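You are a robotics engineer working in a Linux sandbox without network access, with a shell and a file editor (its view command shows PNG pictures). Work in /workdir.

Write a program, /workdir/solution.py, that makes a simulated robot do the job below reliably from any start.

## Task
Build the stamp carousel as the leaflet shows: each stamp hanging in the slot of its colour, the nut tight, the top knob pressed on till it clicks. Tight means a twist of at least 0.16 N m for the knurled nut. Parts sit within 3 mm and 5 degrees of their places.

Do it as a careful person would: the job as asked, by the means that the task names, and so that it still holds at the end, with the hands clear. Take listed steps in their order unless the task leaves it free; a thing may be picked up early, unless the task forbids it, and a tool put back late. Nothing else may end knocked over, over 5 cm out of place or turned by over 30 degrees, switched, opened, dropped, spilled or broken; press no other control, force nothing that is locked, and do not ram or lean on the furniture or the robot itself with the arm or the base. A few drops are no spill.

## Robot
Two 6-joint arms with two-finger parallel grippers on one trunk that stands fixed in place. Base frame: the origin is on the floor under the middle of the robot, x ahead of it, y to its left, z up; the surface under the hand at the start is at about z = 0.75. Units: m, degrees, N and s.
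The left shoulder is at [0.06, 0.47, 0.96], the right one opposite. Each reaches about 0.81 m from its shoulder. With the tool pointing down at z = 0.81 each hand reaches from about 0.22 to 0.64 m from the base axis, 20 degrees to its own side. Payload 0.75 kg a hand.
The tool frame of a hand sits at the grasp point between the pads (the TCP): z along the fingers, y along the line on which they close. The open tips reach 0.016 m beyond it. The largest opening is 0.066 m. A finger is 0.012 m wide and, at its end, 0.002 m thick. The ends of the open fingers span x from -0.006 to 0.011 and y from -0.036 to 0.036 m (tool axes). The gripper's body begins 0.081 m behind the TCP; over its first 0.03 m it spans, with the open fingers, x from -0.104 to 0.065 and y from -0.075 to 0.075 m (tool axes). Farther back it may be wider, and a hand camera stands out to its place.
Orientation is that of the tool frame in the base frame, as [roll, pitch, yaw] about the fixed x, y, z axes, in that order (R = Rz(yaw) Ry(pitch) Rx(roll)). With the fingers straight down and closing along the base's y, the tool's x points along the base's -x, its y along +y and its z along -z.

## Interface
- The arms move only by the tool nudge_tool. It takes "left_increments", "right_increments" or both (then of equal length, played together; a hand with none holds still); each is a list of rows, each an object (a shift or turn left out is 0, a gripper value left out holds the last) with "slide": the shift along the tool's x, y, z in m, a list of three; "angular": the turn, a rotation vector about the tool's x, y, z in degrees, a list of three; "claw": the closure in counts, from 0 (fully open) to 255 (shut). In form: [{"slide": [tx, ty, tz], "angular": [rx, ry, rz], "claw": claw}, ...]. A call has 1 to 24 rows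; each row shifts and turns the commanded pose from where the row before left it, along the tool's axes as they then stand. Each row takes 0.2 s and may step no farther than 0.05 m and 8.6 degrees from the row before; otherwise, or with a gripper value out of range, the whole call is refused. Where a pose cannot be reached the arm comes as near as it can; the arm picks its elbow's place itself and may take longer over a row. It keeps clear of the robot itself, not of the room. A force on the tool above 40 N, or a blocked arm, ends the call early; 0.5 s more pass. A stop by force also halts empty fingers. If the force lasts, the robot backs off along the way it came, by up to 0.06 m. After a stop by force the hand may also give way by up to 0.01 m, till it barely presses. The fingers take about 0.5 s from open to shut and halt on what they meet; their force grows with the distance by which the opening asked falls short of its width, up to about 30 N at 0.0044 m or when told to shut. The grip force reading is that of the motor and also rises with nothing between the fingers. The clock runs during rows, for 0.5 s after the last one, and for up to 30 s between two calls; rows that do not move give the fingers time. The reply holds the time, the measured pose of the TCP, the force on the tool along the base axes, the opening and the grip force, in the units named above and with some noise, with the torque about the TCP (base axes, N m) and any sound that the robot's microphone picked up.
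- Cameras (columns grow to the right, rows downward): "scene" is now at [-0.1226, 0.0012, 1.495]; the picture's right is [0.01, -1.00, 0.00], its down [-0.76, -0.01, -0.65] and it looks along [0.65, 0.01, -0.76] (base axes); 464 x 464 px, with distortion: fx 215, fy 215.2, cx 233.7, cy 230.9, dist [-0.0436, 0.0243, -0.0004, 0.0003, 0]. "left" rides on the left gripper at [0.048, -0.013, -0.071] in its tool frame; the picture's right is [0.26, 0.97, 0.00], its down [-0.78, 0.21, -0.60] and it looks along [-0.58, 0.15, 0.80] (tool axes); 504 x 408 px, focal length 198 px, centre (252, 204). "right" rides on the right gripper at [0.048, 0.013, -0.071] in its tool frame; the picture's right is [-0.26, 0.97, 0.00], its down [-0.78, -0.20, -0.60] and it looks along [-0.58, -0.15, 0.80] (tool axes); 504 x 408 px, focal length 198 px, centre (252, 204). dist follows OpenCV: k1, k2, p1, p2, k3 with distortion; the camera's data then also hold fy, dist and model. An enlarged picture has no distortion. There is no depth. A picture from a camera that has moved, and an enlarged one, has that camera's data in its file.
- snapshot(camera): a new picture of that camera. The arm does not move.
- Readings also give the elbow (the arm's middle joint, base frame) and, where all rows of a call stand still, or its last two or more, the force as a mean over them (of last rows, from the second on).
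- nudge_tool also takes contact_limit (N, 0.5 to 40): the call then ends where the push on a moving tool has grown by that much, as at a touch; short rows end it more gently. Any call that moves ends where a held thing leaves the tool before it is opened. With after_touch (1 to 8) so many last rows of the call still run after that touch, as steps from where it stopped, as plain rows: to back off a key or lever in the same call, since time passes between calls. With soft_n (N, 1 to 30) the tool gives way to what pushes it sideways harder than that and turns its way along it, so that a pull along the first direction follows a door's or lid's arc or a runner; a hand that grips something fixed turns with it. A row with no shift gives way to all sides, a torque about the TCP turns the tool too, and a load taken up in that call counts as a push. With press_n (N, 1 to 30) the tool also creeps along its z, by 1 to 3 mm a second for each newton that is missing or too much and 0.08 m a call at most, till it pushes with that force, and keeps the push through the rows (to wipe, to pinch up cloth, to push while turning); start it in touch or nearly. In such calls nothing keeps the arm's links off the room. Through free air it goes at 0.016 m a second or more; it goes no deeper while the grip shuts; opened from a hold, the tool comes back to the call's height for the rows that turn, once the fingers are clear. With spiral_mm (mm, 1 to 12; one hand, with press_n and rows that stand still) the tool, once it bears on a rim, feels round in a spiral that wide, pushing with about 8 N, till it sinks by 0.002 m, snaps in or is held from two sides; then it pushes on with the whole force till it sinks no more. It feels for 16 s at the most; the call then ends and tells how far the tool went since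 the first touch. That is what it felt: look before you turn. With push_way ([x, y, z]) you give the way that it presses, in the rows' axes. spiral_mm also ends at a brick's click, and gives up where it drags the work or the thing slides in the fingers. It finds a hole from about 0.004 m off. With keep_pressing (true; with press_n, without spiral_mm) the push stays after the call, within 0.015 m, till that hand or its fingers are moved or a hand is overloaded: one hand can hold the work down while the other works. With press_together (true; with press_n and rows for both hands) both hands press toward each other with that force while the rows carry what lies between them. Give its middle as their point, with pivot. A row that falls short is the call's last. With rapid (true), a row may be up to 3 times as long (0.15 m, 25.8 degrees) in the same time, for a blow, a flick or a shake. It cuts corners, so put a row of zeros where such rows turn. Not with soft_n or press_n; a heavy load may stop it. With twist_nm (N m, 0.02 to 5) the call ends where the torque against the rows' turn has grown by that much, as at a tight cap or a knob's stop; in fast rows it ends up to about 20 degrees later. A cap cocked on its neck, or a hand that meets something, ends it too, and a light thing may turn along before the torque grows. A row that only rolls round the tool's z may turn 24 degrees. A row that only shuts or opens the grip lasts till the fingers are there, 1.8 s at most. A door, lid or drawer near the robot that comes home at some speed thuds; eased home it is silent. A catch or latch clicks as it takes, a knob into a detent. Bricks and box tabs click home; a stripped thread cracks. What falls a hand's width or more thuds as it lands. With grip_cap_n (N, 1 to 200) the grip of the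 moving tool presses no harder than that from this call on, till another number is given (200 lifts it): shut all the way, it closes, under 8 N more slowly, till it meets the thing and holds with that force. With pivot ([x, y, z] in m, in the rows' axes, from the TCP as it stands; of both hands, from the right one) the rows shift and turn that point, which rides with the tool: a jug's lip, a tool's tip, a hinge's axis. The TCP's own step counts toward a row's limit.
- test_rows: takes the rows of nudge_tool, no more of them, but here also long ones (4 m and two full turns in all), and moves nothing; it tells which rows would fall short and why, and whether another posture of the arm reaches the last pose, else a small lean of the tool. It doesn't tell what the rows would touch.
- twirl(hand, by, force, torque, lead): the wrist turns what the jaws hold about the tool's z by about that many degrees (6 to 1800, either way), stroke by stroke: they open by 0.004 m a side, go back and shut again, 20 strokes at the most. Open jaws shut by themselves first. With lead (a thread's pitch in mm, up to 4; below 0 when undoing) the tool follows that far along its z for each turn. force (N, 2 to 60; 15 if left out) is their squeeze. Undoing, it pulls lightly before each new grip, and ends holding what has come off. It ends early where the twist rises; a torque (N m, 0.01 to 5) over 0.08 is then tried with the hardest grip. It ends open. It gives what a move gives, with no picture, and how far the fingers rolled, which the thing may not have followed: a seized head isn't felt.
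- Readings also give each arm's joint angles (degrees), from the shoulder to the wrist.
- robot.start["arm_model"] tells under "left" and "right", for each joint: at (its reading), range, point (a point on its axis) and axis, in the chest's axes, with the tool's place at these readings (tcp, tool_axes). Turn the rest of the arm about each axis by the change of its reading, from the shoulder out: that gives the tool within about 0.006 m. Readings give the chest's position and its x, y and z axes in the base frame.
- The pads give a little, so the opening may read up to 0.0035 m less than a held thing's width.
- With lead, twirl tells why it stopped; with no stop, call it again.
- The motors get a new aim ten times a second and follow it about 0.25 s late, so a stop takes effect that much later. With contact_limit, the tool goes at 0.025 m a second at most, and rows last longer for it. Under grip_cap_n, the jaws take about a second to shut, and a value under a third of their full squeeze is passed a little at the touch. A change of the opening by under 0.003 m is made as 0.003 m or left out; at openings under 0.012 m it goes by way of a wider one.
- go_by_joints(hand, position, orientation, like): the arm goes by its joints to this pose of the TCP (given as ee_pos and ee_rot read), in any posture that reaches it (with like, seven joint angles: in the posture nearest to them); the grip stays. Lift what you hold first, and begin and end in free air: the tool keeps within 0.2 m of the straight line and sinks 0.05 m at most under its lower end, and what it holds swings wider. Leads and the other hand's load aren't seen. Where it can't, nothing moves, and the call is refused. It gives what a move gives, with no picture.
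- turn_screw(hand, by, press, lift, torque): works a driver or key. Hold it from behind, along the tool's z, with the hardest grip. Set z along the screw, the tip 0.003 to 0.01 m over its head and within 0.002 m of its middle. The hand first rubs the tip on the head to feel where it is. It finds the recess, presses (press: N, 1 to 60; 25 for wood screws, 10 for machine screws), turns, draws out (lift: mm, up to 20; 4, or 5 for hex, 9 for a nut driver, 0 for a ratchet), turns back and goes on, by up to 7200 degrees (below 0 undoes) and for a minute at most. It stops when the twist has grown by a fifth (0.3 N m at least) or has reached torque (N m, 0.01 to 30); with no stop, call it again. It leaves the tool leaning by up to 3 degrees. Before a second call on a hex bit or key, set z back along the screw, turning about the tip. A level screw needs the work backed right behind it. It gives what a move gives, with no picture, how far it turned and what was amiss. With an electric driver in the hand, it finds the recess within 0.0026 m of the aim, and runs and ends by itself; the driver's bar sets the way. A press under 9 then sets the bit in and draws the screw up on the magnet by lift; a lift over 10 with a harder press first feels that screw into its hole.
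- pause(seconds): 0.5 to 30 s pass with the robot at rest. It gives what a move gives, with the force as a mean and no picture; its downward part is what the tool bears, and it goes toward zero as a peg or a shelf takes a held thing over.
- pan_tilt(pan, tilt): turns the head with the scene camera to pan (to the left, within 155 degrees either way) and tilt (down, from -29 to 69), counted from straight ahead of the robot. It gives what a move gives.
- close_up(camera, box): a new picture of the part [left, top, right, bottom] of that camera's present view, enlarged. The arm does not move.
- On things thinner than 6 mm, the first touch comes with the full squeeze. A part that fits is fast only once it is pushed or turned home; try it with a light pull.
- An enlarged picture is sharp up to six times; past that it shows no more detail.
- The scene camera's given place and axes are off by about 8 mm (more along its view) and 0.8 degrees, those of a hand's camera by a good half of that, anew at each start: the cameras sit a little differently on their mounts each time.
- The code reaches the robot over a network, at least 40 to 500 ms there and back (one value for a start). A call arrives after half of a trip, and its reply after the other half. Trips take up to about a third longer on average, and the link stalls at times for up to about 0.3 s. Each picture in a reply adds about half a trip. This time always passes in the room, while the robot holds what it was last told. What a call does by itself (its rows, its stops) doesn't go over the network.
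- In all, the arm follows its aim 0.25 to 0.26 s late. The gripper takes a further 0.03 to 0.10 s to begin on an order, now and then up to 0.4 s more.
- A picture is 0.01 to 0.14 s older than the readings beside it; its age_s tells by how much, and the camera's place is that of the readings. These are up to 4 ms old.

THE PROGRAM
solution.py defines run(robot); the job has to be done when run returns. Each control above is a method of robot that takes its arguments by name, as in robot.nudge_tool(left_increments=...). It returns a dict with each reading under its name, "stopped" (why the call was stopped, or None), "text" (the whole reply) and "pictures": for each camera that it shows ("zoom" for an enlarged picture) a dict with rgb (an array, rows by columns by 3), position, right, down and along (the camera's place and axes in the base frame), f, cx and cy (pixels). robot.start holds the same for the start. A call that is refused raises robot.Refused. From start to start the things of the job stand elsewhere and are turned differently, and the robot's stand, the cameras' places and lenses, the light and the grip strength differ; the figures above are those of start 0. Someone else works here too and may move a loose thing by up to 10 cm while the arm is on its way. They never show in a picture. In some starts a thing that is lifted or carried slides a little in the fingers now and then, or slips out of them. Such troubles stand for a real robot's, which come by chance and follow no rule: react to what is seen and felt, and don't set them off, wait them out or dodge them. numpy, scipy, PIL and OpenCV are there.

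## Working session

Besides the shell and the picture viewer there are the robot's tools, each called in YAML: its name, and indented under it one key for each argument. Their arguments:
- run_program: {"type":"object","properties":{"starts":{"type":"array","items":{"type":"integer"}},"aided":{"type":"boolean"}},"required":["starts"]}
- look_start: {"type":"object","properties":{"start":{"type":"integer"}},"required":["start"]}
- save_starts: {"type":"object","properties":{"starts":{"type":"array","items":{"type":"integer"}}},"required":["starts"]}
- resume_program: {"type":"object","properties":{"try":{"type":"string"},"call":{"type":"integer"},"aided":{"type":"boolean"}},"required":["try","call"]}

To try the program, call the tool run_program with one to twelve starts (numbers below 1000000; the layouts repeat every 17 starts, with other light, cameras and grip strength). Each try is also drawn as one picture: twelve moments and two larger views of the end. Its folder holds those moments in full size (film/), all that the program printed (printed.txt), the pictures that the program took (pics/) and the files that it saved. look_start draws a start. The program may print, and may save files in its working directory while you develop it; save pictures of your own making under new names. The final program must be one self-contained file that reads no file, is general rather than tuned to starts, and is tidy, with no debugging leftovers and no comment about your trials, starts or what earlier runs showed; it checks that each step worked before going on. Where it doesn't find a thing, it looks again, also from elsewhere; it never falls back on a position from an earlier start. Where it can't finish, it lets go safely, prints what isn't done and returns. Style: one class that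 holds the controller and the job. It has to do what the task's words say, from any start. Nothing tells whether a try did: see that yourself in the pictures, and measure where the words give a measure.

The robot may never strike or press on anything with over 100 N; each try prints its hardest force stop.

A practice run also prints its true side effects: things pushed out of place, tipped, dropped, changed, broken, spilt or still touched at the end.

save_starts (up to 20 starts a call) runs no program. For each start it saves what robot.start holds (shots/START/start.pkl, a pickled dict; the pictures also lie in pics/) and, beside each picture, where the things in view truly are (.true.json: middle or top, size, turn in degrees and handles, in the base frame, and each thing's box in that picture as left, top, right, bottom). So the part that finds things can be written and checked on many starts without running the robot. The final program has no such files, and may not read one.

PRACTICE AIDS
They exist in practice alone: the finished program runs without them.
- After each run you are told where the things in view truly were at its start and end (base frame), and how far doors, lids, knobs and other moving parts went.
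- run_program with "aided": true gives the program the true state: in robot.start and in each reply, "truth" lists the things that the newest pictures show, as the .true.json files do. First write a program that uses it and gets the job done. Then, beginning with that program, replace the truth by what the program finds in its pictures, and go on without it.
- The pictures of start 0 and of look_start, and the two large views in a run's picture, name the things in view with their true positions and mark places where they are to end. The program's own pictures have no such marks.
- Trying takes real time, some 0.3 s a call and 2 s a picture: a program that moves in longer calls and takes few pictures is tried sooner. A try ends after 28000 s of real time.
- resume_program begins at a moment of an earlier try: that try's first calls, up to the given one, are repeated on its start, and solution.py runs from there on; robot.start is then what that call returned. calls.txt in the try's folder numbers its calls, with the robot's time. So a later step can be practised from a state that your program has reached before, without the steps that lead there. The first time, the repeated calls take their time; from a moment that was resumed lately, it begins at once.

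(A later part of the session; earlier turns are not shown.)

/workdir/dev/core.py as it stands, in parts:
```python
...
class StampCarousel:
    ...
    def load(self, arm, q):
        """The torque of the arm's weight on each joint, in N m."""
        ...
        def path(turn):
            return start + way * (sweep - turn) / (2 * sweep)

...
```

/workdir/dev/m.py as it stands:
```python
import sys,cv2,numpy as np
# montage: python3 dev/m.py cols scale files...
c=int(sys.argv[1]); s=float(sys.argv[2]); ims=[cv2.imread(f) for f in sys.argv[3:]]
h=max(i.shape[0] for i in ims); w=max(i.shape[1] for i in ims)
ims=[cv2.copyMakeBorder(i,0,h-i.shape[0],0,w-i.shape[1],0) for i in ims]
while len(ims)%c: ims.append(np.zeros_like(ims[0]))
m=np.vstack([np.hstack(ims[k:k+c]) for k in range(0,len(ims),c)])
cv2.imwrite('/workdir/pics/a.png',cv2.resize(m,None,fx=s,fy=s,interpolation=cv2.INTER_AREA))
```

View /workdir/runs/043_start202/film.png

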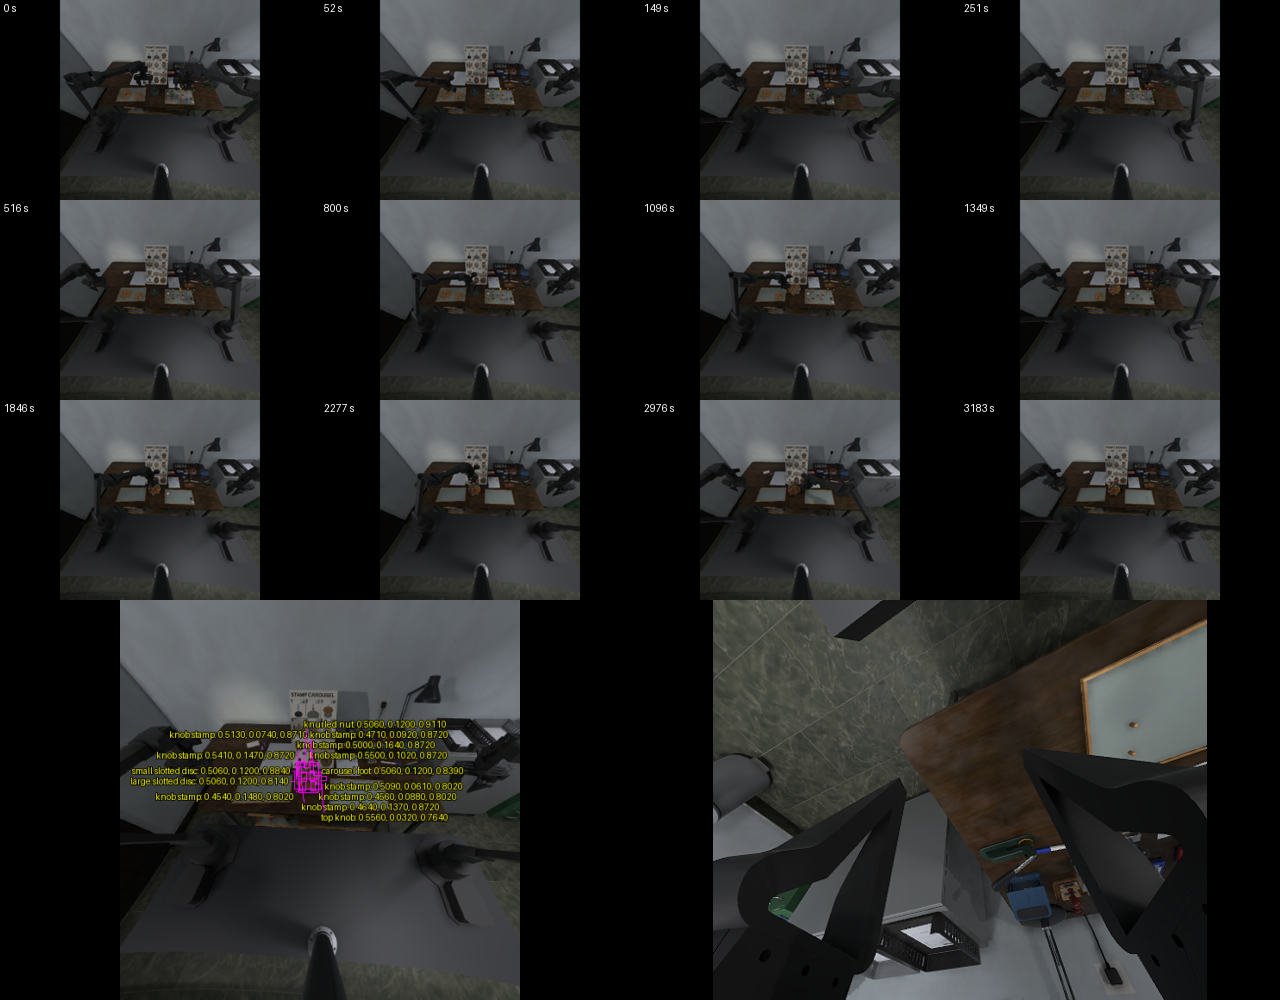

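```bash
cd /workdir; python3 - <<'E'
import json,glob,numpy as np,os,cv2
K=np.array([0.556,0.032,0.764])
L=sorted(glob.glob('runs/043_start202/pics/*_zoom.json'),key=lambda s:int(os.path.basename(s).split('_')[0]))
out=[]
for f in L:
    c=json.load(open(f)); n=int(os.path.basename(f).split('_')[0])
    R=np.array([c['right'],c['down'],c['along']]); p=np.array(c['position'])
    l=R@(K-p); u,v=c['cx']+c['f']*l[0]/l[2],c['cy']+c['f']*l[1]/l[2]
    scene=p[2]>1.4
    W,H=(464,464) if scene else (504,408)
    d=np.array([W/2-c['cx'],H/2-c['cy'],c['f']])@R; g=p+d*(0.764-p[2])/d[2]
    if 100<n<420 or n>1480: print(n,'S' if scene else 'H',np.round(p,3),'aim',np.round(g[:2],3),'f',int(c['f']),'KNOB %d %d'%(u,v) if 0<u<W and 0<v<H and l[2]>0 else '')
E
```

```text
102 H [ 0.446 -0.333  0.919] aim [ 0.54  -0.354] f 948 
106 H [ 0.324 -0.204  0.932] aim [ 0.336 -0.155] f 1132 
109 H [ 0.256 -0.188  0.91 ] aim [ 0.341 -0.156] f 1047 
113 H [ 0.342 -0.359  0.923] aim [ 0.37  -0.323] f 1185 
117 H [ 0.287 -0.32   0.904] aim [ 0.371 -0.323] f 1185 
120 H [ 0.392 -0.348  0.924] aim [ 0.422 -0.312] f 1168 
124 H [ 0.339 -0.306  0.917] aim [ 0.423 -0.312] f 1104 
131 H [ 0.34  -0.017  0.911] aim [ 0.456 -0.131] f 1185 
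138 H [ 0.374 -0.133  0.911] aim [ 0.463 -0.146] f 1020 
142 S [-0.127  0.005  1.489] aim [ 0.39  -0.221] f 1079 
143 S [-0.127  0.005  1.489] aim [ 0.387 -0.068] f 1087 KNOB 120 74
144 S [-0.127  0.005  1.489] aim [ 0.551 -0.22 ] f 1092 
145 S [-0.127  0.005  1.489] aim [ 0.548 -0.064] f 1099 KNOB 124 220
147 H [ 0.34  -0.24   0.997] aim [ 0.371 -0.238] f 416 
149 H [ 0.486 -0.231  0.996] aim [ 0.518 -0.231] f 411 
151 H [ 0.344 -0.1    0.995] aim [ 0.374 -0.093] f 443 
154 H [ 0.44  -0.135  0.996] aim [ 0.519 -0.091] f 544 KNOB 431 357
157 H [ 0.534 -0.244  0.93 ] aim [ 0.565 -0.203] f 1132 
160 H [ 0.485 -0.234  0.922] aim [ 0.567 -0.204] f 1033 
164 H [ 0.454 -0.266  0.93 ] aim [ 0.478 -0.223] f 1089 
167 H [ 0.4   -0.258  0.922] aim [ 0.48  -0.224] f 1033 
171 H [ 0.445 -0.116  0.931] aim [ 0.479 -0.05 ] f 1185 
174 H [ 0.411 -0.101  0.922] aim [ 0.48  -0.049] f 1089 
178 H [ 0.534 -0.247  0.927] aim [ 0.567 -0.206] f 1185 
181 H [ 0.488 -0.234  0.919] aim [ 0.568 -0.205] f 1132 
185 H [ 0.491 -0.175  0.926] aim [ 0.541 -0.111] f 1185 
188 H [ 0.466 -0.151  0.919] aim [ 0.542 -0.11 ] f 1037 
191 S [-0.127  0.005  1.489] aim [ 0.345 -0.414] f 1075 
192 S [-0.127  0.005  1.489] aim [ 0.343 -0.234] f 1075 
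194 S [-0.127  0.005  1.489] aim [ 0.34  -0.056] f 1087 KNOB 134 26
195 S [-0.127  0.005  1.489] aim [0.337 0.121] f 1101 KNOB 360 33
196 S [-0.127  0.005  1.489] aim [ 0.521 -0.412] f 1067 
197 S [-0.127  0.005  1.489] aim [ 0.516 -0.232] f 1092 
198 S [-0.127  0.005  1.489] aim [ 0.515 -0.054] f 1087 KNOB 137 193
199 S [-0.127  0.005  1.489] aim [0.511 0.124] f 1087 KNOB 337 199
200 S [-0.127  0.005  1.489] aim [ 0.707 -0.413] f 1067 
201 S [-0.127  0.005  1.489] aim [ 0.703 -0.232] f 1076 
202 S [-0.127  0.005  1.489] aim [ 0.699 -0.05 ] f 1083 KNOB 140 333
203 S [-0.127  0.005  1.489] aim [0.696 0.13 ] f 1097 KNOB 323 341
205 H [ 0.293 -0.406  0.998] aim [ 0.324 -0.406] f 408 
207 H [ 0.46  -0.402  0.996] aim [ 0.491 -0.402] f 409 
209 H [ 0.56  -0.404  0.996] aim [ 0.646 -0.4  ] f 497 
211 H [ 0.297 -0.255  0.998] aim [ 0.328 -0.253] f 424 
213 H [ 0.46  -0.244  0.998] aim [ 0.491 -0.243] f 411 
216 H [ 0.526 -0.274  0.996] aim [ 0.655 -0.24 ] f 553 
218 H [ 0.302 -0.092  0.997] aim [ 0.328 -0.075] f 478 
220 H [ 0.422 -0.117  0.996] aim [ 0.491 -0.081] f 534 KNOB 378 397
222 H [ 0.472 -0.175  0.999] aim [ 0.68  -0.066] f 673 
226 H [0.304 0.152 0.996] aim [0.322 0.146] f 445 
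228 H [0.444 0.157 1.016] aim [0.474 0.145] f 442 KNOB 143 403
230 H [0.49  0.213 0.997] aim [0.659 0.131] f 606 
236 H [ 0.461 -0.134  0.928] aim [ 0.533 -0.043] f 1185 
239 H [ 0.46  -0.091  0.92 ] aim [ 0.534 -0.041] f 1071 
242 H [ 0.397 -0.307  0.934] aim [ 0.423 -0.266] f 1158 
245 H [ 0.344 -0.297  0.917] aim [ 0.422 -0.267] f 1020 
249 H [ 0.458 -0.266  0.935] aim [ 0.482 -0.226] f 1145 
252 H [ 0.403 -0.259  0.918] aim [ 0.482 -0.226] f 1047 
256 H [ 0.462 -0.135  0.926] aim [ 0.531 -0.045] f 1185 
259 H [ 0.502 -0.159  0.889] aim [ 0.53  -0.039] f 1132 
262 H [ 0.425 -0.098  0.937] aim [ 0.418 -0.053] f 1104 
265 H [ 0.405 -0.138  0.91 ] aim [ 0.418 -0.053] f 1106 
272 H [0.568 0.229 0.909] aim [0.714 0.207] f 1185 
275 H [0.579 0.281 0.91 ] aim [0.718 0.208] f 1185 
279 S [-0.127  0.005  1.489] aim [ 0.349 -0.608] f 1074 
280 S [-0.127  0.005  1.489] aim [ 0.348 -0.405] f 1076 
281 S [-0.127  0.005  1.489] aim [ 0.343 -0.199] f 1082 
282 S [-0.127  0.005  1.489] aim [0.339 0.003] f 1102 KNOB 209 26
283 S [-0.127  0.005  1.489] aim [0.337 0.205] f 1083 KNOB 462 42
284 S [-0.127  0.005  1.489] aim [0.333 0.408] f 1068 
285 S [-0.127  0.005  1.489] aim [0.328 0.613] f 1070 
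286 S [-0.127  0.005  1.489] aim [ 0.524 -0.61 ] f 1060 
287 S [-0.127  0.005  1.489] aim [ 0.521 -0.404] f 1081 
288 S [-0.127  0.005  1.489] aim [ 0.514 -0.198] f 1081 
289 S [-0.127  0.005  1.489] aim [0.515 0.005] f 1101 KNOB 203 196
290 S [-0.127  0.005  1.489] aim [0.509 0.209] f 1083 KNOB 432 202
291 S [-0.127  0.005  1.489] aim [0.508 0.412] f 1079 
292 S [-0.127  0.005  1.489] aim [0.506 0.623] f 1073 
293 S [-0.127  0.005  1.489] aim [ 0.711 -0.613] f 1074 
294 S [-0.127  0.005  1.489] aim [ 0.706 -0.404] f 1081 
295 S [-0.127  0.005  1.489] aim [ 0.705 -0.197] f 1079 
296 S [-0.127  0.005  1.489] aim [0.699 0.009] f 1083 KNOB 200 336
297 S [-0.127  0.005  1.489] aim [0.7   0.214] f 1096 KNOB 408 347
298 S [-0.127  0.005  1.489] aim [0.697 0.425] f 1084 
299 S [-0.127  0.005  1.489] aim [0.694 0.634] f 1073 
301 H [ 0.306 -0.567  0.998] aim [ 0.332 -0.579] f 463 
303 H [ 0.467 -0.572  0.997] aim [ 0.497 -0.575] f 426 
305 H [ 0.558 -0.56   0.997] aim [ 0.661 -0.581] f 563 
307 H [ 0.294 -0.398  0.999] aim [ 0.325 -0.398] f 413 
309 H [ 0.457 -0.391  0.997] aim [ 0.488 -0.393] f 403 
311 H [ 0.56  -0.395  0.998] aim [ 0.646 -0.392] f 497 
313 H [ 0.299 -0.224  0.995] aim [ 0.328 -0.222] f 420 
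316 H [ 0.457 -0.213  0.998] aim [ 0.489 -0.213] f 413 
318 H [ 0.516 -0.252  1.003] aim [ 0.657 -0.208] f 586 
322 H [0.31  0.042 0.997] aim [0.32  0.027] f 478 
324 H [0.401 0.099 0.997] aim [0.493 0.027] f 580 KNOB 329 297
326 H [0.453 0.16  1.007] aim [0.673 0.011] f 726 
328 H [0.299 0.229 0.994] aim [0.321 0.229] f 431 
330 H [0.46  0.221 0.997] aim [0.483 0.218] f 418 
333 H [0.516 0.261 0.997] aim [0.645 0.211] f 550 
335 H [0.288 0.402 0.996] aim [0.312 0.398] f 413 
337 H [0.457 0.397 0.998] aim [0.481 0.394] f 415 
339 H [0.556 0.405 1.005] aim [0.632 0.392] f 483 
341 H [0.301 0.566 0.995] aim [0.319 0.57 ] f 446 
343 H [0.462 0.577 0.997] aim [0.489 0.57 ] f 435 
345 H [0.554 0.565 0.998] aim [0.648 0.576] f 541 
351 H [ 0.413 -0.097  0.937] aim [ 0.422 -0.051] f 1082 
354 H [ 0.358 -0.107  0.913] aim [ 0.422 -0.052] f 1104 
357 H [ 0.408 -0.154  0.935] aim [ 0.422 -0.11 ] f 1082 
360 H [ 0.354 -0.16   0.917] aim [ 0.422 -0.11 ] f 1075 
364 H [ 0.533 -0.327  0.929] aim [ 0.567 -0.293] f 1158 
367 H [ 0.484 -0.31   0.923] aim [ 0.568 -0.292] f 1020 
373 H [0.597 0.214 0.879] aim [0.772 0.192] f 1185 
376 H [0.615 0.278 0.881] aim [0.779 0.191] f 1185 
383 H [ 0.412 -0.097  0.937] aim [ 0.421 -0.05 ] f 1132 
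386 H [ 0.357 -0.107  0.919] aim [ 0.423 -0.05 ] f 1185 
389 H [ 0.394 -0.305  0.927] aim [ 0.42  -0.265] f 1071 
392 H [ 0.341 -0.298  0.92 ] aim [ 0.423 -0.266] f 1082 
396 H [0.471 0.168 1.032] aim [0.563 0.066] f 1185 KNOB 113 224
399 H [0.446 0.137 1.03 ] aim [0.598 0.113] f 1185 
401 S [-0.127  0.005  1.489] aim [0.448 0.045] f 1088 KNOB 254 139
405 H [ 0.295 -0.187  0.902] aim [ 0.341 -0.154] f 1185 
410 H [ 0.295 -0.186  0.878] aim [ 0.354 -0.145] f 926 
412 H [ 0.332 -0.01   0.875] aim [0.383 0.039] f 948 
1482 H [ 0.345 -0.098  0.998] aim [ 0.374 -0.093] f 442 
1484 H [ 0.438 -0.133  0.997] aim [ 0.519 -0.091] f 547 KNOB 432 356
1487 H [ 0.561 -0.314  0.93 ] aim [ 0.607 -0.277] f 1168 
1490 H [ 0.522 -0.263  0.911] aim [ 0.608 -0.275] f 1008 
1492 S [-0.127  0.005  1.489] aim [ 0.343 -0.413] f 1076 
1493 S [-0.127  0.005  1.489] aim [ 0.34  -0.234] f 1075 
1494 S [-0.127  0.005  1.489] aim [ 0.337 -0.056] f 1087 KNOB 134 23
1495 S [-0.127  0.005  1.489] aim [0.334 0.121] f 1087 KNOB 358 32
1496 S [-0.127  0.005  1.489] aim [ 0.514 -0.411] f 1067 
1497 S [-0.127  0.005  1.489] aim [ 0.513 -0.232] f 1082 
1498 S [-0.127  0.005  1.489] aim [ 0.512 -0.054] f 1101 KNOB 136 190
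1499 S [-0.127  0.005  1.489] aim [0.508 0.126] f 1101 KNOB 342 196
1500 S [-0.127  0.005  1.489] aim [ 0.702 -0.415] f 1076 
1501 S [-0.127  0.005  1.489] aim [ 0.703 -0.232] f 1076 
1502 S [-0.127  0.005  1.489] aim [ 0.699 -0.05 ] f 1083 KNOB 140 333
1503 S [-0.127  0.005  1.489] aim [0.696 0.13 ] f 1097 KNOB 323 341
1505 H [ 0.289 -0.406  0.998] aim [ 0.321 -0.406] f 409 
1507 H [ 0.453 -0.399  0.998] aim [ 0.484 -0.401] f 404 
1509 H [ 0.56  -0.404  0.997] aim [ 0.642 -0.399] f 488 
1511 H [ 0.293 -0.257  0.999] aim [ 0.323 -0.253] f 422 
1513 H [ 0.453 -0.243  0.994] aim [ 0.483 -0.244] f 403 
1515 H [ 0.525 -0.272  0.996] aim [ 0.648 -0.24 ] f 548 
1517 H [ 0.299 -0.093  0.998] aim [ 0.323 -0.075] f 485 
1519 H [ 0.421 -0.117  0.998] aim [ 0.488 -0.081] f 532 KNOB 374 403
1521 H [ 0.47  -0.174  0.997] aim [ 0.675 -0.067] f 668 
1524 H [0.299 0.152 0.996] aim [0.317 0.146] f 448 
1526 H [0.439 0.159 1.036] aim [0.471 0.143] f 471 KNOB 147 407
1528 H [0.481 0.217 1.028] aim [0.646 0.131] f 687 
1533 H [ 0.468 -0.099  0.907] aim [0.558 0.052] f 1185 KNOB 206 136
1536 H [ 0.42  -0.035  0.905] aim [0.561 0.054] f 1185 KNOB 145 171
1542 H [0.565 0.172 0.941] aim [0.722 0.137] f 1185 
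1545 H [0.593 0.231 0.914] aim [0.729 0.136] f 1185 
1550 H [ 0.574 -0.369  0.93 ] aim [ 0.655 -0.329] f 1185 
1553 H [ 0.572 -0.305  0.91 ] aim [ 0.657 -0.325] f 1033 
1559 H [0.513 0.112 0.981] aim [0.621 0.092] f 1132 
1562 H [0.545 0.181 0.99 ] aim [0.626 0.093] f 1185 
1567 H [ 0.259 -0.158  0.93 ] aim [ 0.259 -0.11 ] f 1020 
1570 H [ 0.19  -0.156  0.909] aim [ 0.264 -0.108] f 1145 
1573 S [-0.127  0.005  1.489] aim [ 0.344 -0.608] f 1061 
1574 S [-0.127  0.005  1.489] aim [ 0.342 -0.404] f 1076 
1575 S [-0.127  0.005  1.489] aim [ 0.341 -0.199] f 1092 
1576 S [-0.127  0.005  1.489] aim [0.336 0.003] f 1089 KNOB 209 26
1577 S [-0.127  0.005  1.489] aim [0.332 0.206] f 1097 
1578 S [-0.127  0.005  1.489] aim [0.33 0.41] f 1081 
1579 S [-0.127  0.005  1.489] aim [0.322 0.613] f 1057 
1580 S [-0.127  0.005  1.489] aim [ 0.52  -0.611] f 1074 
1581 S [-0.127  0.005  1.489] aim [ 0.514 -0.403] f 1081 
1582 S [-0.127  0.005  1.489] aim [ 0.511 -0.197] f 1081 
1583 S [-0.127  0.005  1.489] aim [0.508 0.004] f 1101 KNOB 203 190
1584 S [-0.127  0.005  1.489] aim [0.506 0.209] f 1083 KNOB 432 200
1585 S [-0.127  0.005  1.489] aim [0.504 0.414] f 1071 
1586 S [-0.127  0.005  1.489] aim [0.502 0.621] f 1073 
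1587 S [-0.127  0.005  1.489] aim [ 0.707 -0.611] f 1074 
1588 S [-0.127  0.005  1.489] aim [ 0.706 -0.404] f 1081 
1589 S [-0.127  0.005  1.489] aim [ 0.7   -0.197] f 1079 
1590 S [-0.127  0.005  1.489] aim [0.695 0.008] f 1083 KNOB 200 333
1591 S [-0.127  0.005  1.489] aim [0.691 0.216] f 1081 KNOB 409 339
1592 S [-0.127  0.005  1.489] aim [0.688 0.423] f 1084 
1593 S [-0.127  0.005  1.489] aim [0.69  0.632] f 1072 
1595 H [ 0.301 -0.566  0.997] aim [ 0.328 -0.581] f 468 
1597 H [ 0.462 -0.573  0.997] aim [ 0.493 -0.574] f 427 
1599 H [ 0.559 -0.56   0.997] aim [ 0.656 -0.58 ] f 556 
1601 H [ 0.288 -0.398  0.998] aim [ 0.319 -0.399] f 407 
1603 H [ 0.454 -0.392  1.   ] aim [ 0.485 -0.393] f 408 
1605 H [ 0.56  -0.396  1.004] aim [ 0.642 -0.392] f 494 
1607 H [ 0.295 -0.224  0.997] aim [ 0.324 -0.222] f 425 
1609 H [ 0.456 -0.214  0.997] aim [ 0.487 -0.213] f 416 
1611 H [ 0.518 -0.254  0.996] aim [ 0.652 -0.209] f 563 
1615 H [0.304 0.041 0.997] aim [0.316 0.026] f 483 
1617 H [0.396 0.104 1.018] aim [0.485 0.028] f 640 KNOB 339 317
1619 H [0.445 0.162 1.026] aim [0.665 0.012] f 782 KNOB 170 2
1621 H [0.292 0.23  0.996] aim [0.315 0.23 ] f 429 
1623 H [0.456 0.221 1.028] aim [0.476 0.218] f 445 
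1625 H [0.517 0.261 0.997] aim [0.64  0.212] f 544 
1627 H [0.285 0.401 0.997] aim [0.309 0.398] f 415 
1629 H [0.451 0.398 0.995] aim [0.475 0.394] f 409 
1631 H [0.558 0.403 0.998] aim [0.627 0.392] f 465 
1633 H [0.298 0.566 0.996] aim [0.315 0.571] f 450 
1635 H [0.458 0.574 0.997] aim [0.484 0.57 ] f 433 
1637 H [0.554 0.566 0.998] aim [0.643 0.574] f 534 
1642 H [ 0.469 -0.098  0.906] aim [0.558 0.052] f 1185 KNOB 207 134
1645 H [ 0.421 -0.036  0.905] aim [0.562 0.054] f 1185 KNOB 143 169
1651 H [0.432 0.034 0.991] aim [0.538 0.041] f 1027 KNOB 187 292
1656 H [ 0.426 -0.042  0.911] aim [0.555 0.03 ] f 1185 KNOB 262 208
1659 S [-0.127  0.005  1.489] aim [0.443 0.284] f 1094 
1663 H [0.487 0.044 0.886] aim [0.553 0.046] f 866 KNOB 140 243
1669 S [-0.127  0.005  1.489] aim [0.603 0.143] f 1099 KNOB 348 274
1670 S [-0.127  0.005  1.489] aim [0.443 0.284] f 1094 
1674 H [0.489 0.044 0.886] aim [0.554 0.045] f 886 KNOB 138 232
1681 S [-0.127  0.005  1.489] aim [0.603 0.143] f 1099 KNOB 348 274
1682 S [-0.127  0.005  1.489] aim [0.443 0.284] f 1094 
1686 H [0.489 0.044 0.886] aim [0.554 0.046] f 897 KNOB 132 227
1693 S [-0.127  0.005  1.489] aim [0.603 0.143] f 1099 KNOB 348 274
1694 S [-0.127  0.005  1.489] aim [0.443 0.284] f 1094 
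1698 H [0.487 0.043 0.887] aim [0.553 0.046] f 881 KNOB 134 235
1704 S [-0.127  0.005  1.489] aim [0.603 0.143] f 1099 KNOB 348 274
1705 S [-0.127  0.005  1.489] aim [0.443 0.284] f 1094 
1709 H [0.488 0.044 0.887] aim [0.554 0.046] f 886 KNOB 135 230
1716 S [-0.127  0.005  1.489] aim [0.603 0.143] f 1099 KNOB 348 274
1717 S [-0.127  0.005  1.489] aim [0.443 0.284] f 1094 
1721 H [0.488 0.043 0.886] aim [0.554 0.046] f 876 KNOB 138 226
1728 S [-0.127  0.005  1.489] aim [0.603 0.143] f 1099 KNOB 348 274
1729 S [-0.127  0.005  1.489] aim [0.443 0.284] f 1094 
1733 H [0.487 0.043 0.887] aim [0.553 0.045] f 866 KNOB 143 235
1740 S [-0.127  0.005  1.489] aim [0.603 0.143] f 1099 KNOB 348 274
```

```bash
cd /workdir; P=runs/043_start202/pics; python3 dev/m.py 4 0.9 $P/145_zoom.png $P/199_zoom.png $P/324_zoom.png $P/396_zoom.png $P/1533_zoom.png $P/1536_zoom.png $P/1642_zoom.png $P/1645_zoom.png $P/1651_zoom.png $P/1656_zoom.png $P/1663_zoom.png $P/1669_zoom.png
```

```text
(no output)
```

View /workdir/pics/a.png

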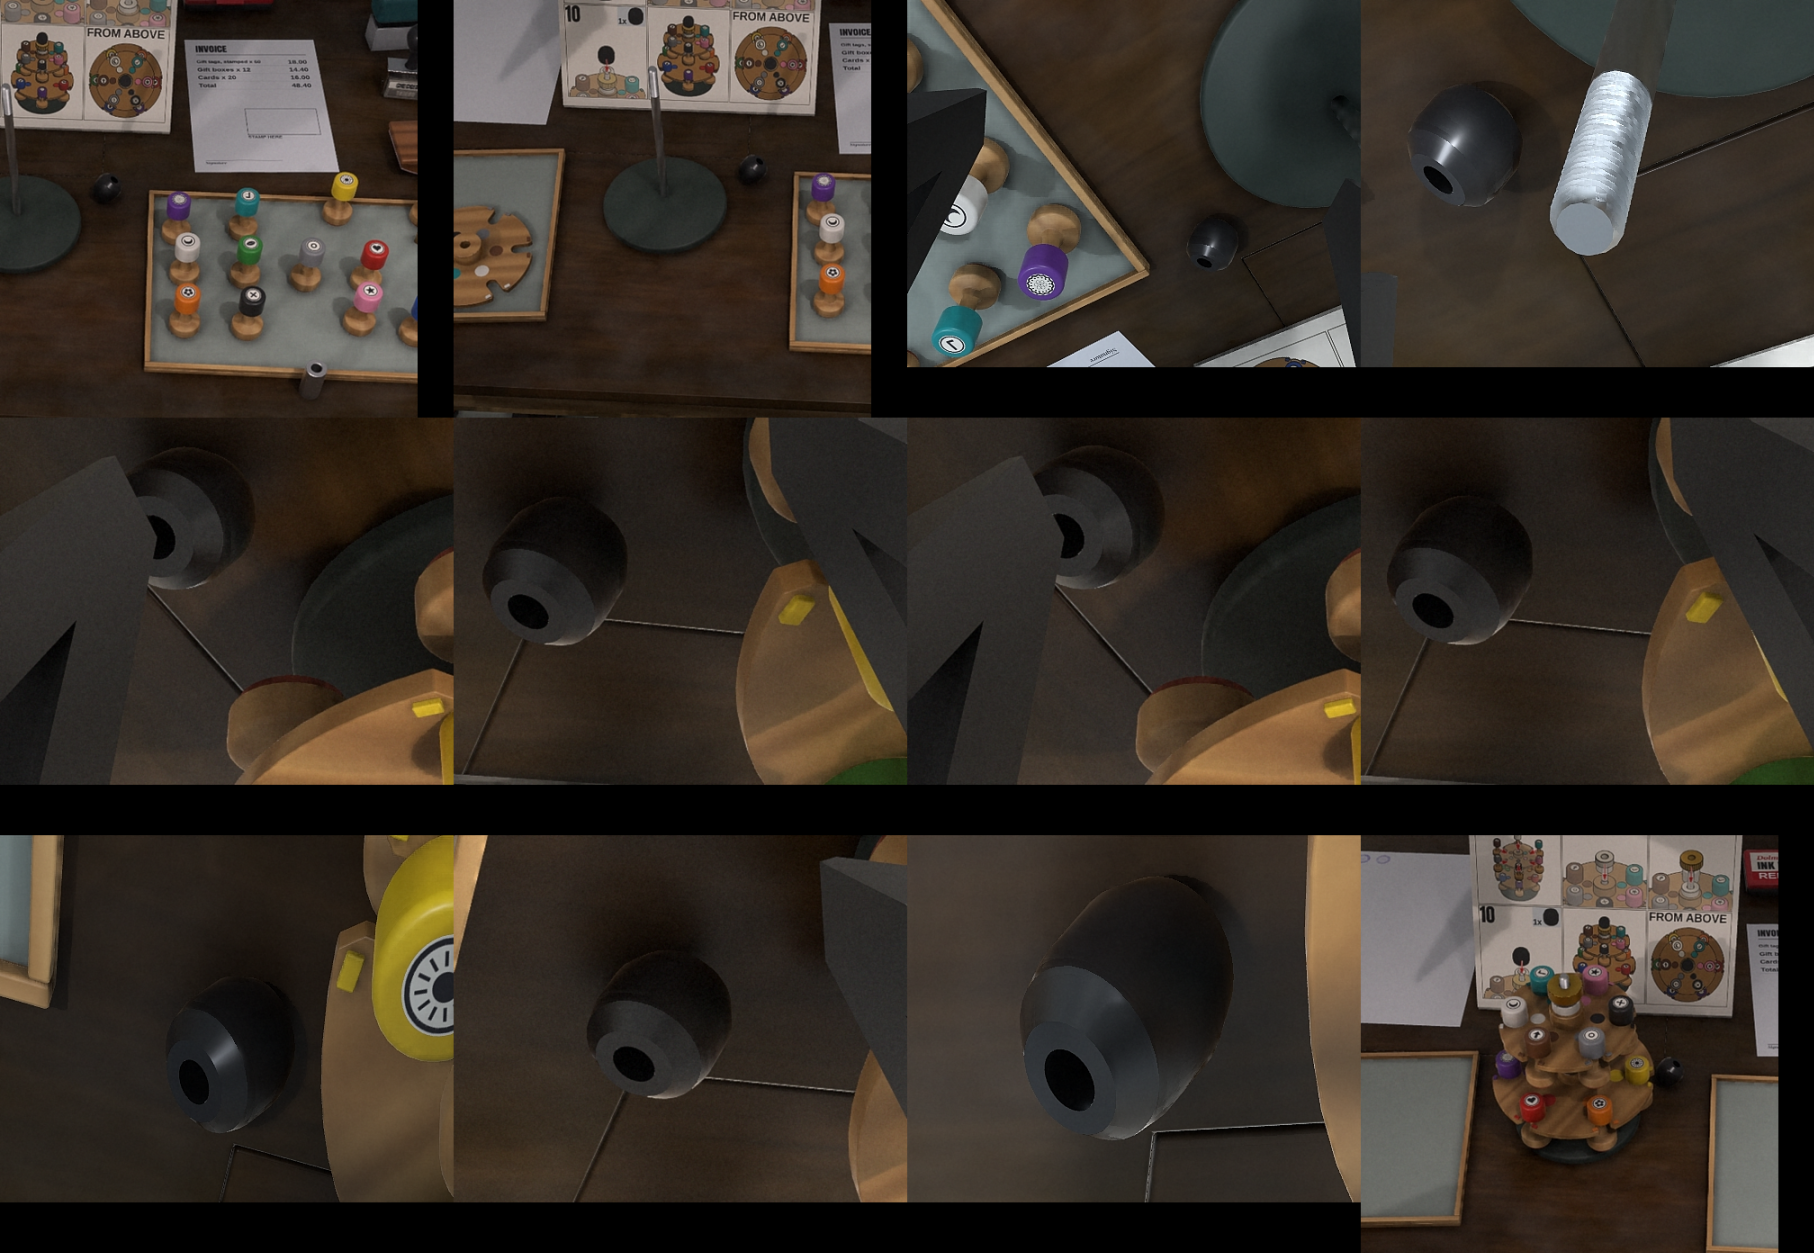

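save_starts:
  starts: [202,190]

```text
shots/202: start.pkl, pics/000_scene.true.json, pics/000_right.true.json, pics/000_left.true.json
shots/190: start.pkl, pics/000_scene.true.json, pics/000_right.true.json, pics/000_left.true.json
```

```bash
cd /workdir; nproc; free -g | head -2; cat dev/src/10_kin.py dev/src/20_motion.py
```

```text
2
               total        used        free      shared  buff/cache   available
Mem:               3           0           3           0           0           3

    # ------------------------------------------------------------------ kinematics

    @staticmethod
    def spin(vector):
        return cv2.Rodrigues(np.asarray(vector, float))[0]

    @staticmethod
    def angle_of(matrix):
        return cv2.Rodrigues(np.ascontiguousarray(matrix))[0].ravel()

    @staticmethod
    def unit(vectors):
        return vectors / np.maximum(np.linalg.norm(vectors, axis=-1, keepdims=True), 1e-12)

    @staticmethod
    def frame(columns):
        u, _, vt = np.linalg.svd(np.array(columns, float).T)
        return u @ vt

    @staticmethod
    def cross(a, b):
        first, second = [1, 2, 0], [2, 0, 1]
        return a[..., first] * b[..., second] - a[..., second] * b[..., first]

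    def make_arm(self, name):
        """An arm's six moving joints, its camera and, still at zero, its errors."""
        start = self.robot.start
        model, chest = start["arm_model"][name], np.array(start["chest position"])
        joints = [0, 1, 3, 4, 5, 6]
        arm = Record(
            name=name, joints=joints, held=None, command=None, droop=np.zeros(6), trips=0,
            zero=np.radians(model["at"])[joints], limits=np.radians(model["range"])[joints],
            points=np.array(model["point"])[joints] + chest, axes=self.unit(np.array(model["axis"])[joints]),
            tcp=np.array(model["tcp"]) + chest, tool=self.frame(model["tool_axes"]),
            # Joint offsets, bending of three joints under their load, shift and turn of the camera.
            errors=np.zeros(15),
            spread=np.r_[[2 * DEG] * 6, [0.1 * DEG, 0.2 * DEG, 1 * DEG], [4 * MM] * 3, [0.5 * DEG] * 3])
        arm.shoulder = arm.points[1]
        self.read(arm)
        position, rotation = self.reading(arm)
        picture = start["pictures"][name]
        arm.mount = (rotation.T @ (picture["position"] - position),
                     rotation.T @ self.frame([picture[key] for key in ("right", "down", "along")]))
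        arm.lens = self.make_view(arm, picture)
        return arm

    def chain(self, arm, q):
        """The tool's pose at these joint angles, with each joint's axis and a point on it."""
        rotation, shift = np.eye(3), np.zeros(3)
        axes, points = np.empty((6, 3)), np.empty((6, 3))
        for j in range(6):
            axes[j], points[j] = rotation @ arm.axes[j], rotation @ arm.points[j] + shift
            rotation = rotation @ self.spin(arm.axes[j] * (q[j] - arm.zero[j]))
            shift = points[j] - rotation @ arm.points[j]
        return rotation @ arm.tcp + shift, rotation @ arm.tool, axes, points

    def jacobian(self, point, axes, points):
        return np.vstack([self.cross(axes, point - points).T, axes.T])

    def load(self, arm, q):
        """The torque of the arm's weight on each joint, in N m."""
        _, rotation, axes, points = self.chain(arm, q)
        weights = np.array([7.85, 7.36, 8.34])
        centres = np.array([0.3 * points[1] + 0.7 * points[2], (points[2] + points[4]) / 2,
                            points[4] + 0.08 * rotation[:, 2]])
        torque = np.zeros(6)
        for first, j in enumerate((1, 2, 4)):
            lever = weights[first:] @ (centres[first:] - points[j])
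            torque[j] = lever[0] * axes[j, 1] - lever[1] * axes[j, 0]
        return torque

    def bend(self, arm, q):
        """How far each link truly lies from its motor's reading."""
        offset = arm.errors[:6].copy()
        offset[[1, 2, 4]] += arm.errors[6:9] * self.load(arm, q)[[1, 2, 4]]
        return offset

    def tool(self, arm, q=None):
        """The calibrated pose of the tool."""
        q = arm.q if q is None else q
        return self.chain(arm, q + self.bend(arm, q))[:2]

    def reading(self, arm):
        return (np.array(self.state[arm.name + "_ee_pos"]),
                Rotation.from_euler("xyz", self.state[arm.name + "_ee_rot"], degrees=True).as_matrix())

    def joints_at(self, arm, position, rotation, near):
        """Joint angles close to near that match a pose of the readings."""
        now, turned, axes, points = self.chain(arm, near)
        weight = np.repeat([1 / (0.1 * MM), 1 / (0.04 * DEG)], 3)
        system = self.jacobian(now, axes, points) * weight[:, None]
        miss = np.r_[position - now, self.angle_of(rotation @ turned.T)] * weight
        return near + np.linalg.solve(system.T @ system + np.eye(6) / (0.15 * DEG) ** 2, system.T @ miss)

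    def read(self, arm):
        coarse = np.radians(self.state[arm.name + "_joint angles"])[arm.joints]
        arm.q = self.joints_at(arm, *self.reading(arm), coarse)
        arm.width = self.state[arm.name + "_width"]

    # ------------------------------------------------------------------ motion

    def call(self, control, **arguments):
        """Uses one of the robot's controls, and keeps track of the arms, of what they hold and of clicks."""
        self.state = getattr(self.robot, control)(**arguments)
        self.clicked |= any(sound in str(self.state.get("heard")) for sound in ("snap", "click"))
        for arm in self.arms:
            self.read(arm)
            if arm.held:
                position, rotation = self.tool(arm)
                arm.held.thing.position = position + rotation @ arm.held.point
                arm.held.thing.rotation = rotation @ arm.held.rotation
        return self.state

    @staticmethod
    def bare(tilt, reach=0.0):
        """The hold of an empty hand: a point on the tool's axis, and up in the tool's axes at this tilt."""
        return Record(point=np.array([0, 0, reach]), up=-np.array([np.sin(tilt * DEG), 0, np.cos(tilt * DEG)]))

    def pose(self, arm, point, hold, turn=0.0):
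        """The pose that has the hold upright at the point, the tool facing away from the shoulder but for turn."""
        side = self.unit(np.array([0, 1.0, 0]) - hold.up[1] * hold.up)
        bearing = np.arctan2(*(point - arm.shoulder)[1::-1]) + turn * DEG
        rotation = self.spin(UP * bearing) @ np.array([self.cross(side, hold.up), side, hold.up])
        return Record(point=np.array(point, float), rotation=rotation, local=hold.point)

    def to_wrist(self, arm, pose):
        """The way from the shoulder to the wrist in this pose."""
        return pose.point - pose.rotation @ (pose.local + UP * self.HAND) - arm.shoulder

    def stretch(self, arm, pose):
        return np.linalg.norm(self.to_wrist(arm, pose))

    def within_reach(self, arm, pose, slack=8 * MM):
        """The pose, drawn toward the shoulder as far as is needed to reach it."""
        wrist = self.to_wrist(arm, pose)
        beyond = np.hypot(*wrist[:2]) - np.sqrt(max((self.STRETCH + slack - 1e-6) ** 2 - wrist[2] ** 2, 0))
        return Record(point=pose.point - max(beyond, 0) * self.unit(wrist * [1, 1, 0]),
                      rotation=pose.rotation, local=pose.local)

    def solve(self, arm, pose, q):
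        """Joint readings for a pose.

        Its turn about the vertical gives way to keep the forearm's roll small, and its lean at the wrist's stop.
        """
        weight = 1 / np.array([0.1 * MM] * 3 + [0.1 * DEG, 0.1 * DEG, 8 * DEG])
        roll = np.eye(6)[3] / (20 * DEG) ** 2
        for _ in range(15):
            true = q + self.bend(arm, q)
            position, rotation, axes, points = self.chain(arm, true)
            point = position + rotation @ pose.local
            lean = self.cross(rotation @ pose.rotation[2], UP)
            miss = np.r_[pose.point - point, lean[:2], self.angle_of(pose.rotation @ rotation.T)[2]] * weight
            system = self.jacobian(point, axes, points) * weight[:, None]
            beyond = q[4] - arm.limits[4, 1] + 2 * DEG
            stop = np.eye(6)[4] * (beyond > 0) / (0.02 * DEG) ** 2
            step = np.linalg.solve(system.T @ system + np.diag(roll + stop + 1),
                                   system.T @ miss - roll * true - stop * beyond)
            q = np.clip(q + step * min(1, 0.3 / np.abs(step).max()), *arm.limits.T)
            q[2] = max(q[2], self.STRAIGHT_ELBOW)
            if np.abs(step).max() < 0.03 * DEG:
                break
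        return q

    def posture(self, arm, pose):
        """The joint readings for a pose, with the elbow up."""
        bearing = np.arctan2(*(pose.point - arm.shoulder)[1::-1])
        return self.solve(arm, pose, np.radians([0, 20, 90, 0, 70, 0]) + np.eye(6)[0] * self.heading(arm, bearing))

    def comfortable(self, arm, pose):
        """Whether the arm reaches the pose with neither its elbow nor its wrist close to straight."""
        if self.stretch(arm, pose) > self.STRETCH:
            return False
        q = self.posture(arm, pose)
        inside = np.all(np.abs(q - arm.limits.mean(axis=1)) < np.ptp(arm.limits, axis=1) / 2 - 3 * DEG)
        return inside and q[4] > self.STRAIGHT_WRIST and abs(q[3]) < 55 * DEG and q[1] > -50 * DEG

    @staticmethod
    def heading(arm, bearing):
        """The first joint's reading that points the arm this way."""
        return arm.zero[0] + (bearing - np.arctan2(*(arm.tcp - arm.shoulder)[1::-1])) * np.sign(arm.axes[0, 2])

    def present(self, arm, local):
        position, rotation = self.tool(arm)
        return Record(point=position + rotation @ local, rotation=rotation, local=local)

    def between(self, arm, first, last, pace):
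        """Poses from after the first to the last, at most pace apart, on an arc about the shoulder."""
        ends, down = [], np.diag([-1.0, 1, -1])
        for pose in (first, last):
            x, y, z = pose.point - arm.shoulder
            bearing = np.arctan2(y, x)
            turn = self.angle_of(self.spin(-UP * bearing) @ pose.rotation @ down)
            ends.append(np.r_[bearing, np.hypot(x, y), z, turn])
        change, poses = ends[1] - ends[0], []
        count = int(max(np.linalg.norm(last.point - first.point) / pace,
                        (np.linalg.norm(change[3:]) + abs(change[0])) / (pace * 200 * DEG))) + 1
        for share in np.arange(1, count + 1) / count:
            bearing, radius, z, *turn = ends[0] + share * change
            poses.append(self.within_reach(arm, Record(
                point=arm.shoulder + [radius * np.cos(bearing), radius * np.sin(bearing), z],
                rotation=self.spin(UP * bearing) @ self.spin(turn) @ down, local=last.local)))
        return poses

    def lead(self, arm, q, way):
        """The command that brings the joints to q against their sag and, going this way, their friction."""
        load = self.load(arm, q)
        sag = np.array([0, -0.12 - 0.17 * load[1], -0.1 * load[2], 0, -0.35 * load[4], 0])
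        friction = np.array([0.11, 0.5 + 0.087 * abs(load[1]), 0.38, 0.1, 0.15, 0.1])
        return q + (sag + friction * way) * DEG + arm.droop

    def send(self, arm, commands, rest=2, **options):
        """Plays joint commands as rows, rounded as the robot rounds them so that its commanded pose stays known."""
        rows, ends = [], []
        position, rotation = arm.command
        for q in commands:
            goal, turned = self.chain(arm, q)[:2]
            count = int(max(np.linalg.norm(goal - position) / 0.048,
                            np.linalg.norm(self.angle_of(rotation.T @ turned)) / (8.3 * DEG))) + 1
            for left in range(count, 0, -1):
                slide = np.round(rotation.T @ (goal - position) / left, 4)
                angular = np.round(self.angle_of(rotation.T @ turned) / DEG / left, 2)
                rows.append({"slide": slide.tolist(), "angular": angular.tolist()})
                position, rotation = position + rotation @ slide, rotation @ self.spin(angular * DEG)
                ends.append((position, rotation))
        rows += [{"slide": [0, 0, 0]}] * rest
        ends += [(position, rotation)] * rest
        for first in range(0, len(rows), 24):
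            reply = self.call("nudge_tool", **{arm.name + "_increments": rows[first:first + 24]}, **options)
            arm.command = ends[:first + 24][-1]
            if reply["stopped"] or "out of reach" in reply["text"]:
                self.anchor(arm)
                raise RuntimeError(f"the {arm.name} arm stopped: {reply['stopped'] or 'out of reach'}")

    def follow(self, arm, poses, rest=2, push=0.0, **options):
        """Moves through the poses, taking up each joint's friction as it reverses and pushing down with push N."""
        q, held_at, commands = arm.q, arm.q, []
        for pose in poses:
            pose = self.within_reach(arm, pose, 0.012)
            q = self.solve(arm, pose, q)
            position, rotation = self.tool(arm, q)
            if np.linalg.norm(position + rotation @ pose.local - pose.point) > 8 * MM:
                raise RuntimeError(f"the {arm.name} arm cannot take a pose")
            way = np.clip((q - held_at) / (0.05 * DEG), -1, 1)
            give = -push * self.jacobian(pose.point, *self.chain(arm, q + self.bend(arm, q))[2:])[2] / self.STIFFNESS
            if not commands and len(poses) > 1:
                commands.append(self.lead(arm, arm.q, 0.9 * way) + give)
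            held_at = np.where(np.abs(way) == 1, q, held_at)
            commands.append(self.lead(arm, q, way) + give)
        self.send(arm, commands, rest, **options)
        return q

    def miss(self, arm, pose):
        return pose.point - self.present(arm, pose.local).point

    def settle(self, arm, pose, tolerance):
        """Corrects the pose until it is met within the tolerance, in mm sideways and in height."""
        extra = np.zeros(3)
        for _ in range(6):
            miss = self.miss(arm, pose)
            if np.hypot(*miss[:2]) < tolerance[0] * MM and abs(miss[2]) < tolerance[1] * MM:
                return
            if np.linalg.norm(miss) > 9 * MM:
                raise RuntimeError(f"the {arm.name} arm does not get to its place")
            extra = 0.7 * extra + 0.4 * np.clip(miss, -3 * MM, 3 * MM)
            self.follow(arm, [self.shifted(pose, share * (extra + miss) - miss) for share in (0.3, 0.6, 0.85, 1)])

    def move(self, arm, pose, pace=0.008, tolerance=None, **options):
        """Goes straight to a pose nearby, pace metres a row."""
        self.follow(arm, self.between(arm, self.present(arm, pose.local), pose, pace), **options)
        if tolerance:
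            self.settle(arm, pose, tolerance)

    @staticmethod
    def shifted(pose, shift):
        return Record(point=pose.point + shift, rotation=pose.rotation, local=pose.local)

    def anchor(self, arm, goal=None):
        """Gives the arm a known commanded pose where it stands, or takes it by its joints to these angles."""
        goal = arm.q if goal is None else goal
        for q in (self.lead(arm, goal, 0), goal, arm.q):
            position, rotation = self.chain(arm, q)[:2]
            position, angles = position.round(4), Rotation.from_matrix(rotation).as_euler("xyz", degrees=True).round(1)
            arm.command = position, Rotation.from_euler("xyz", angles, degrees=True).as_matrix()
            try:
                self.call("go_by_joints", hand=arm.name, position=position.tolist(), orientation=angles.tolist(),
                          like=np.degrees(np.insert(q, 2, 0)).tolist())
                return
            except self.robot.Refused:
                continue

    def open_to(self, arm, width):
        """Sets the opening of the fingers; 0 shuts them with their full force."""
        claw = 255 if width == 0 else int(np.clip(252 * (1 - width / self.OPENING), 0, 252))
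        reply = self.call("nudge_tool", **{arm.name + "_increments": [{"claw": claw}, {"claw": claw}]})
        if reply["stopped"]:
            self.anchor(arm)

    # ------------------------------------------------------------------ keeping clear

    def hull(self, arm, width):
        """Points on the gripper, in the tool's axes."""
        x, y, z = arm.mount[0] + arm.errors[-6:-3]
        boxes = [((-27, 30), (-75, 75), (-115, -81)), ((-25, 25), (-30, 30), (-165, -115)),
                 ((-104, -55), (-22, 22), (-142, -100)), ((-55, -25), (-15, 15), (-135, -108)),
                 ((x / MM - 10, x / MM + 19), (y / MM - 13, y / MM + 13), (z / MM - 25, z / MM + 7))]
        for side in (-1, 1):
            for level in (self.TIPS, 8, 0, -10, -20, -30, -40, -50, -65):
                depth = max(level, -50)
                boxes.append(((-11.5 + 0.36 * depth, 15.5 - 0.36 * depth),
                              sorted(side * (width / 2 / MM + np.array([0, 7 - 0.27 * depth]))), (level, level)))
        lines = [[np.linspace(low, high, int(np.ceil((high - low) / (5 if box[2][0] > 0 else 14.5))) + 1)
                  for low, high in box] for box in boxes]
        return np.vstack([np.stack(np.meshgrid(*each), axis=-1).reshape(-1, 3) for each in lines]) * MM

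    def cylinders(self, thing):
        """Upright cylinders (x, y, radius, top) around a part."""
        radius, bottom, top = self.shapes[thing.kind].bulk.T
        axis = thing.rotation[:, 2]
        middle = thing.position + np.outer((bottom + top) / 2, axis)
        half, lean = (top - bottom) / 2, np.hypot(*axis[:2])
        return np.c_[middle[:, :2], radius + half * lean, middle[:, 2] + half * abs(axis[2]) + radius * lean]

    def obstacles(self, skip=None):
        """The cylinders around the pegs and all parts that no hand holds."""
        return np.vstack([np.zeros((0, 4)), *self.pegs, *(self.cylinders(thing) for name, thing in self.things.items()
                                                          if name != skip and thing.place not in ("hand", "lost"))])

    def off_trays(self, points):
        """How far points lie outside the trays, seen from above; below zero inside."""
        return np.min([np.ones(points.shape[:-1])] + [
            (np.abs((points - tray.position) @ tray.rotation[:, :2]) - self.TRAY_SIZE).max(axis=-1)
            for tray in self.trays], axis=0)

    def level_at(self, points):
        return np.where(self.off_trays(points) < 0, self.TRAY, self.DESK)

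    def gaps(self, points, cylinders):
        """How far points lie from each of the cylinders and, last, from the trays' rims, seen from above."""
        return np.c_[np.hypot(points[:, :1] - cylinders[:, 0], points[:, 1:2] - cylinders[:, 1]) - cylinders[:, 2],
                     np.abs(self.off_trays(points) + self.WALL / 2) - self.WALL / 2]

    def clearance(self, poses, points, cylinders, floor=0.0):
        """The least distance between points of the tool, in any of these poses, and the cylinders, rims or floor.

        The gripper's housing also has to clear the robot's base and whatever stands behind the trays.
        """
        least, housing = 1.0, points[:, 2] < -0.098
        for pose in poses:
            world = pose.point + (points - pose.local) @ pose.rotation.T
            near = cylinders[np.hypot(*(cylinders[:, :2] - pose.point[:2]).T) < cylinders[:, 2] + 0.3]
            aside, above = self.gaps(world, near), world[:, 2:] - np.r_[near[:, 3], self.RIM]
            gaps = np.hypot(np.maximum(aside, 0), np.maximum(above, 0)) + np.minimum(np.maximum(3 * aside, above), 0)
            x, _, z = world[housing].T
            least = min(least, gaps.min(), world[:, 2].min() - floor,
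                        np.maximum(self.back - x, z - self.ABOVE_CLUTTER).min(),
                        np.maximum(x - self.BASE_FRONT, z - self.BASE_TOP).min())
        return least

    def skin(self, kind):
        """Points on the top and bottom faces of the cylinders around a part, in its own axes."""
        return np.vstack([self.circle(radius, height, 8 * MM)[0] for outer, *heights in self.shapes[kind].bulk
                          for radius in np.arange(outer, 0, -10 * MM) for height in heights])

    def carried(self, arm):
        """Points on the gripper and on what it holds."""
        points, held = self.hull(arm, arm.width), arm.held
        return np.vstack([points, held.point + self.skin(held.thing.kind) @ held.rotation.T]) if held else points

    def travel(self, arm, goal, margin=0.014, parking=False):
        """Goes to a pose anywhere: up, across and down, no higher than is needed to keep clear of the parts.

        How far the joints end from their aims teaches how much this arm droops.
        """
        if not parking:
            self.park(self.other(arm))
        start = self.present(arm, goal.local)
        points, cylinders = self.carried(arm), self.obstacles()
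        ends = min(self.clearance([start, goal], points, cylinders) - 2 * MM, margin)
        best = None
        for height in np.arange(max(start.point[2], goal.point[2]), 1.15, 0.015).tolist() or [1.15]:
            tops = [self.within_reach(arm, Record(point=np.r_[pose.point[:2], height], rotation=pose.rotation,
                                                  local=goal.local)) for pose in (start, goal)]
            across = self.between(arm, *tops, 0.012)
            room = min(self.clearance(across, points, cylinders, self.ABOVE_PARTS) - margin,
                       self.clearance(self.between(arm, tops[1], goal, 0.012), points, cylinders) - ends)
            if best is None or room > best[0] + MM:
                best = room, tops
            if room >= 0:
                break
        first, second = best[1]
        poses = []
        for origin, target, pace in ((start, first, 0.022), (first, second, 0.032), (second, goal, 0.02)):
            if np.linalg.norm(target.point - origin.point) > MM or target is second:
                poses += self.between(arm, origin, target, pace) + [target]
        aim = self.follow(arm, poses[:-1])
        if not parking:
            arm.trips += 1
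            arm.droop += np.clip(aim - arm.q, -0.7 * DEG, 0.7 * DEG) / min(arm.trips + 2, 25)

    def park(self, arm):
        """Moves the hand beside its shoulder, out of the way of the other hand and of the scene camera."""
        spot = arm.shoulder + [0.24, 0.1 * arm.shoulder[1], 0.06]
        if np.linalg.norm(self.tool(arm)[0] - spot) > 0.03:
            self.travel(arm, self.pose(arm, spot, self.bare(0)), margin=0.03, parking=True)

    def other(self, arm):
        return self.right if arm is self.left else self.left
```

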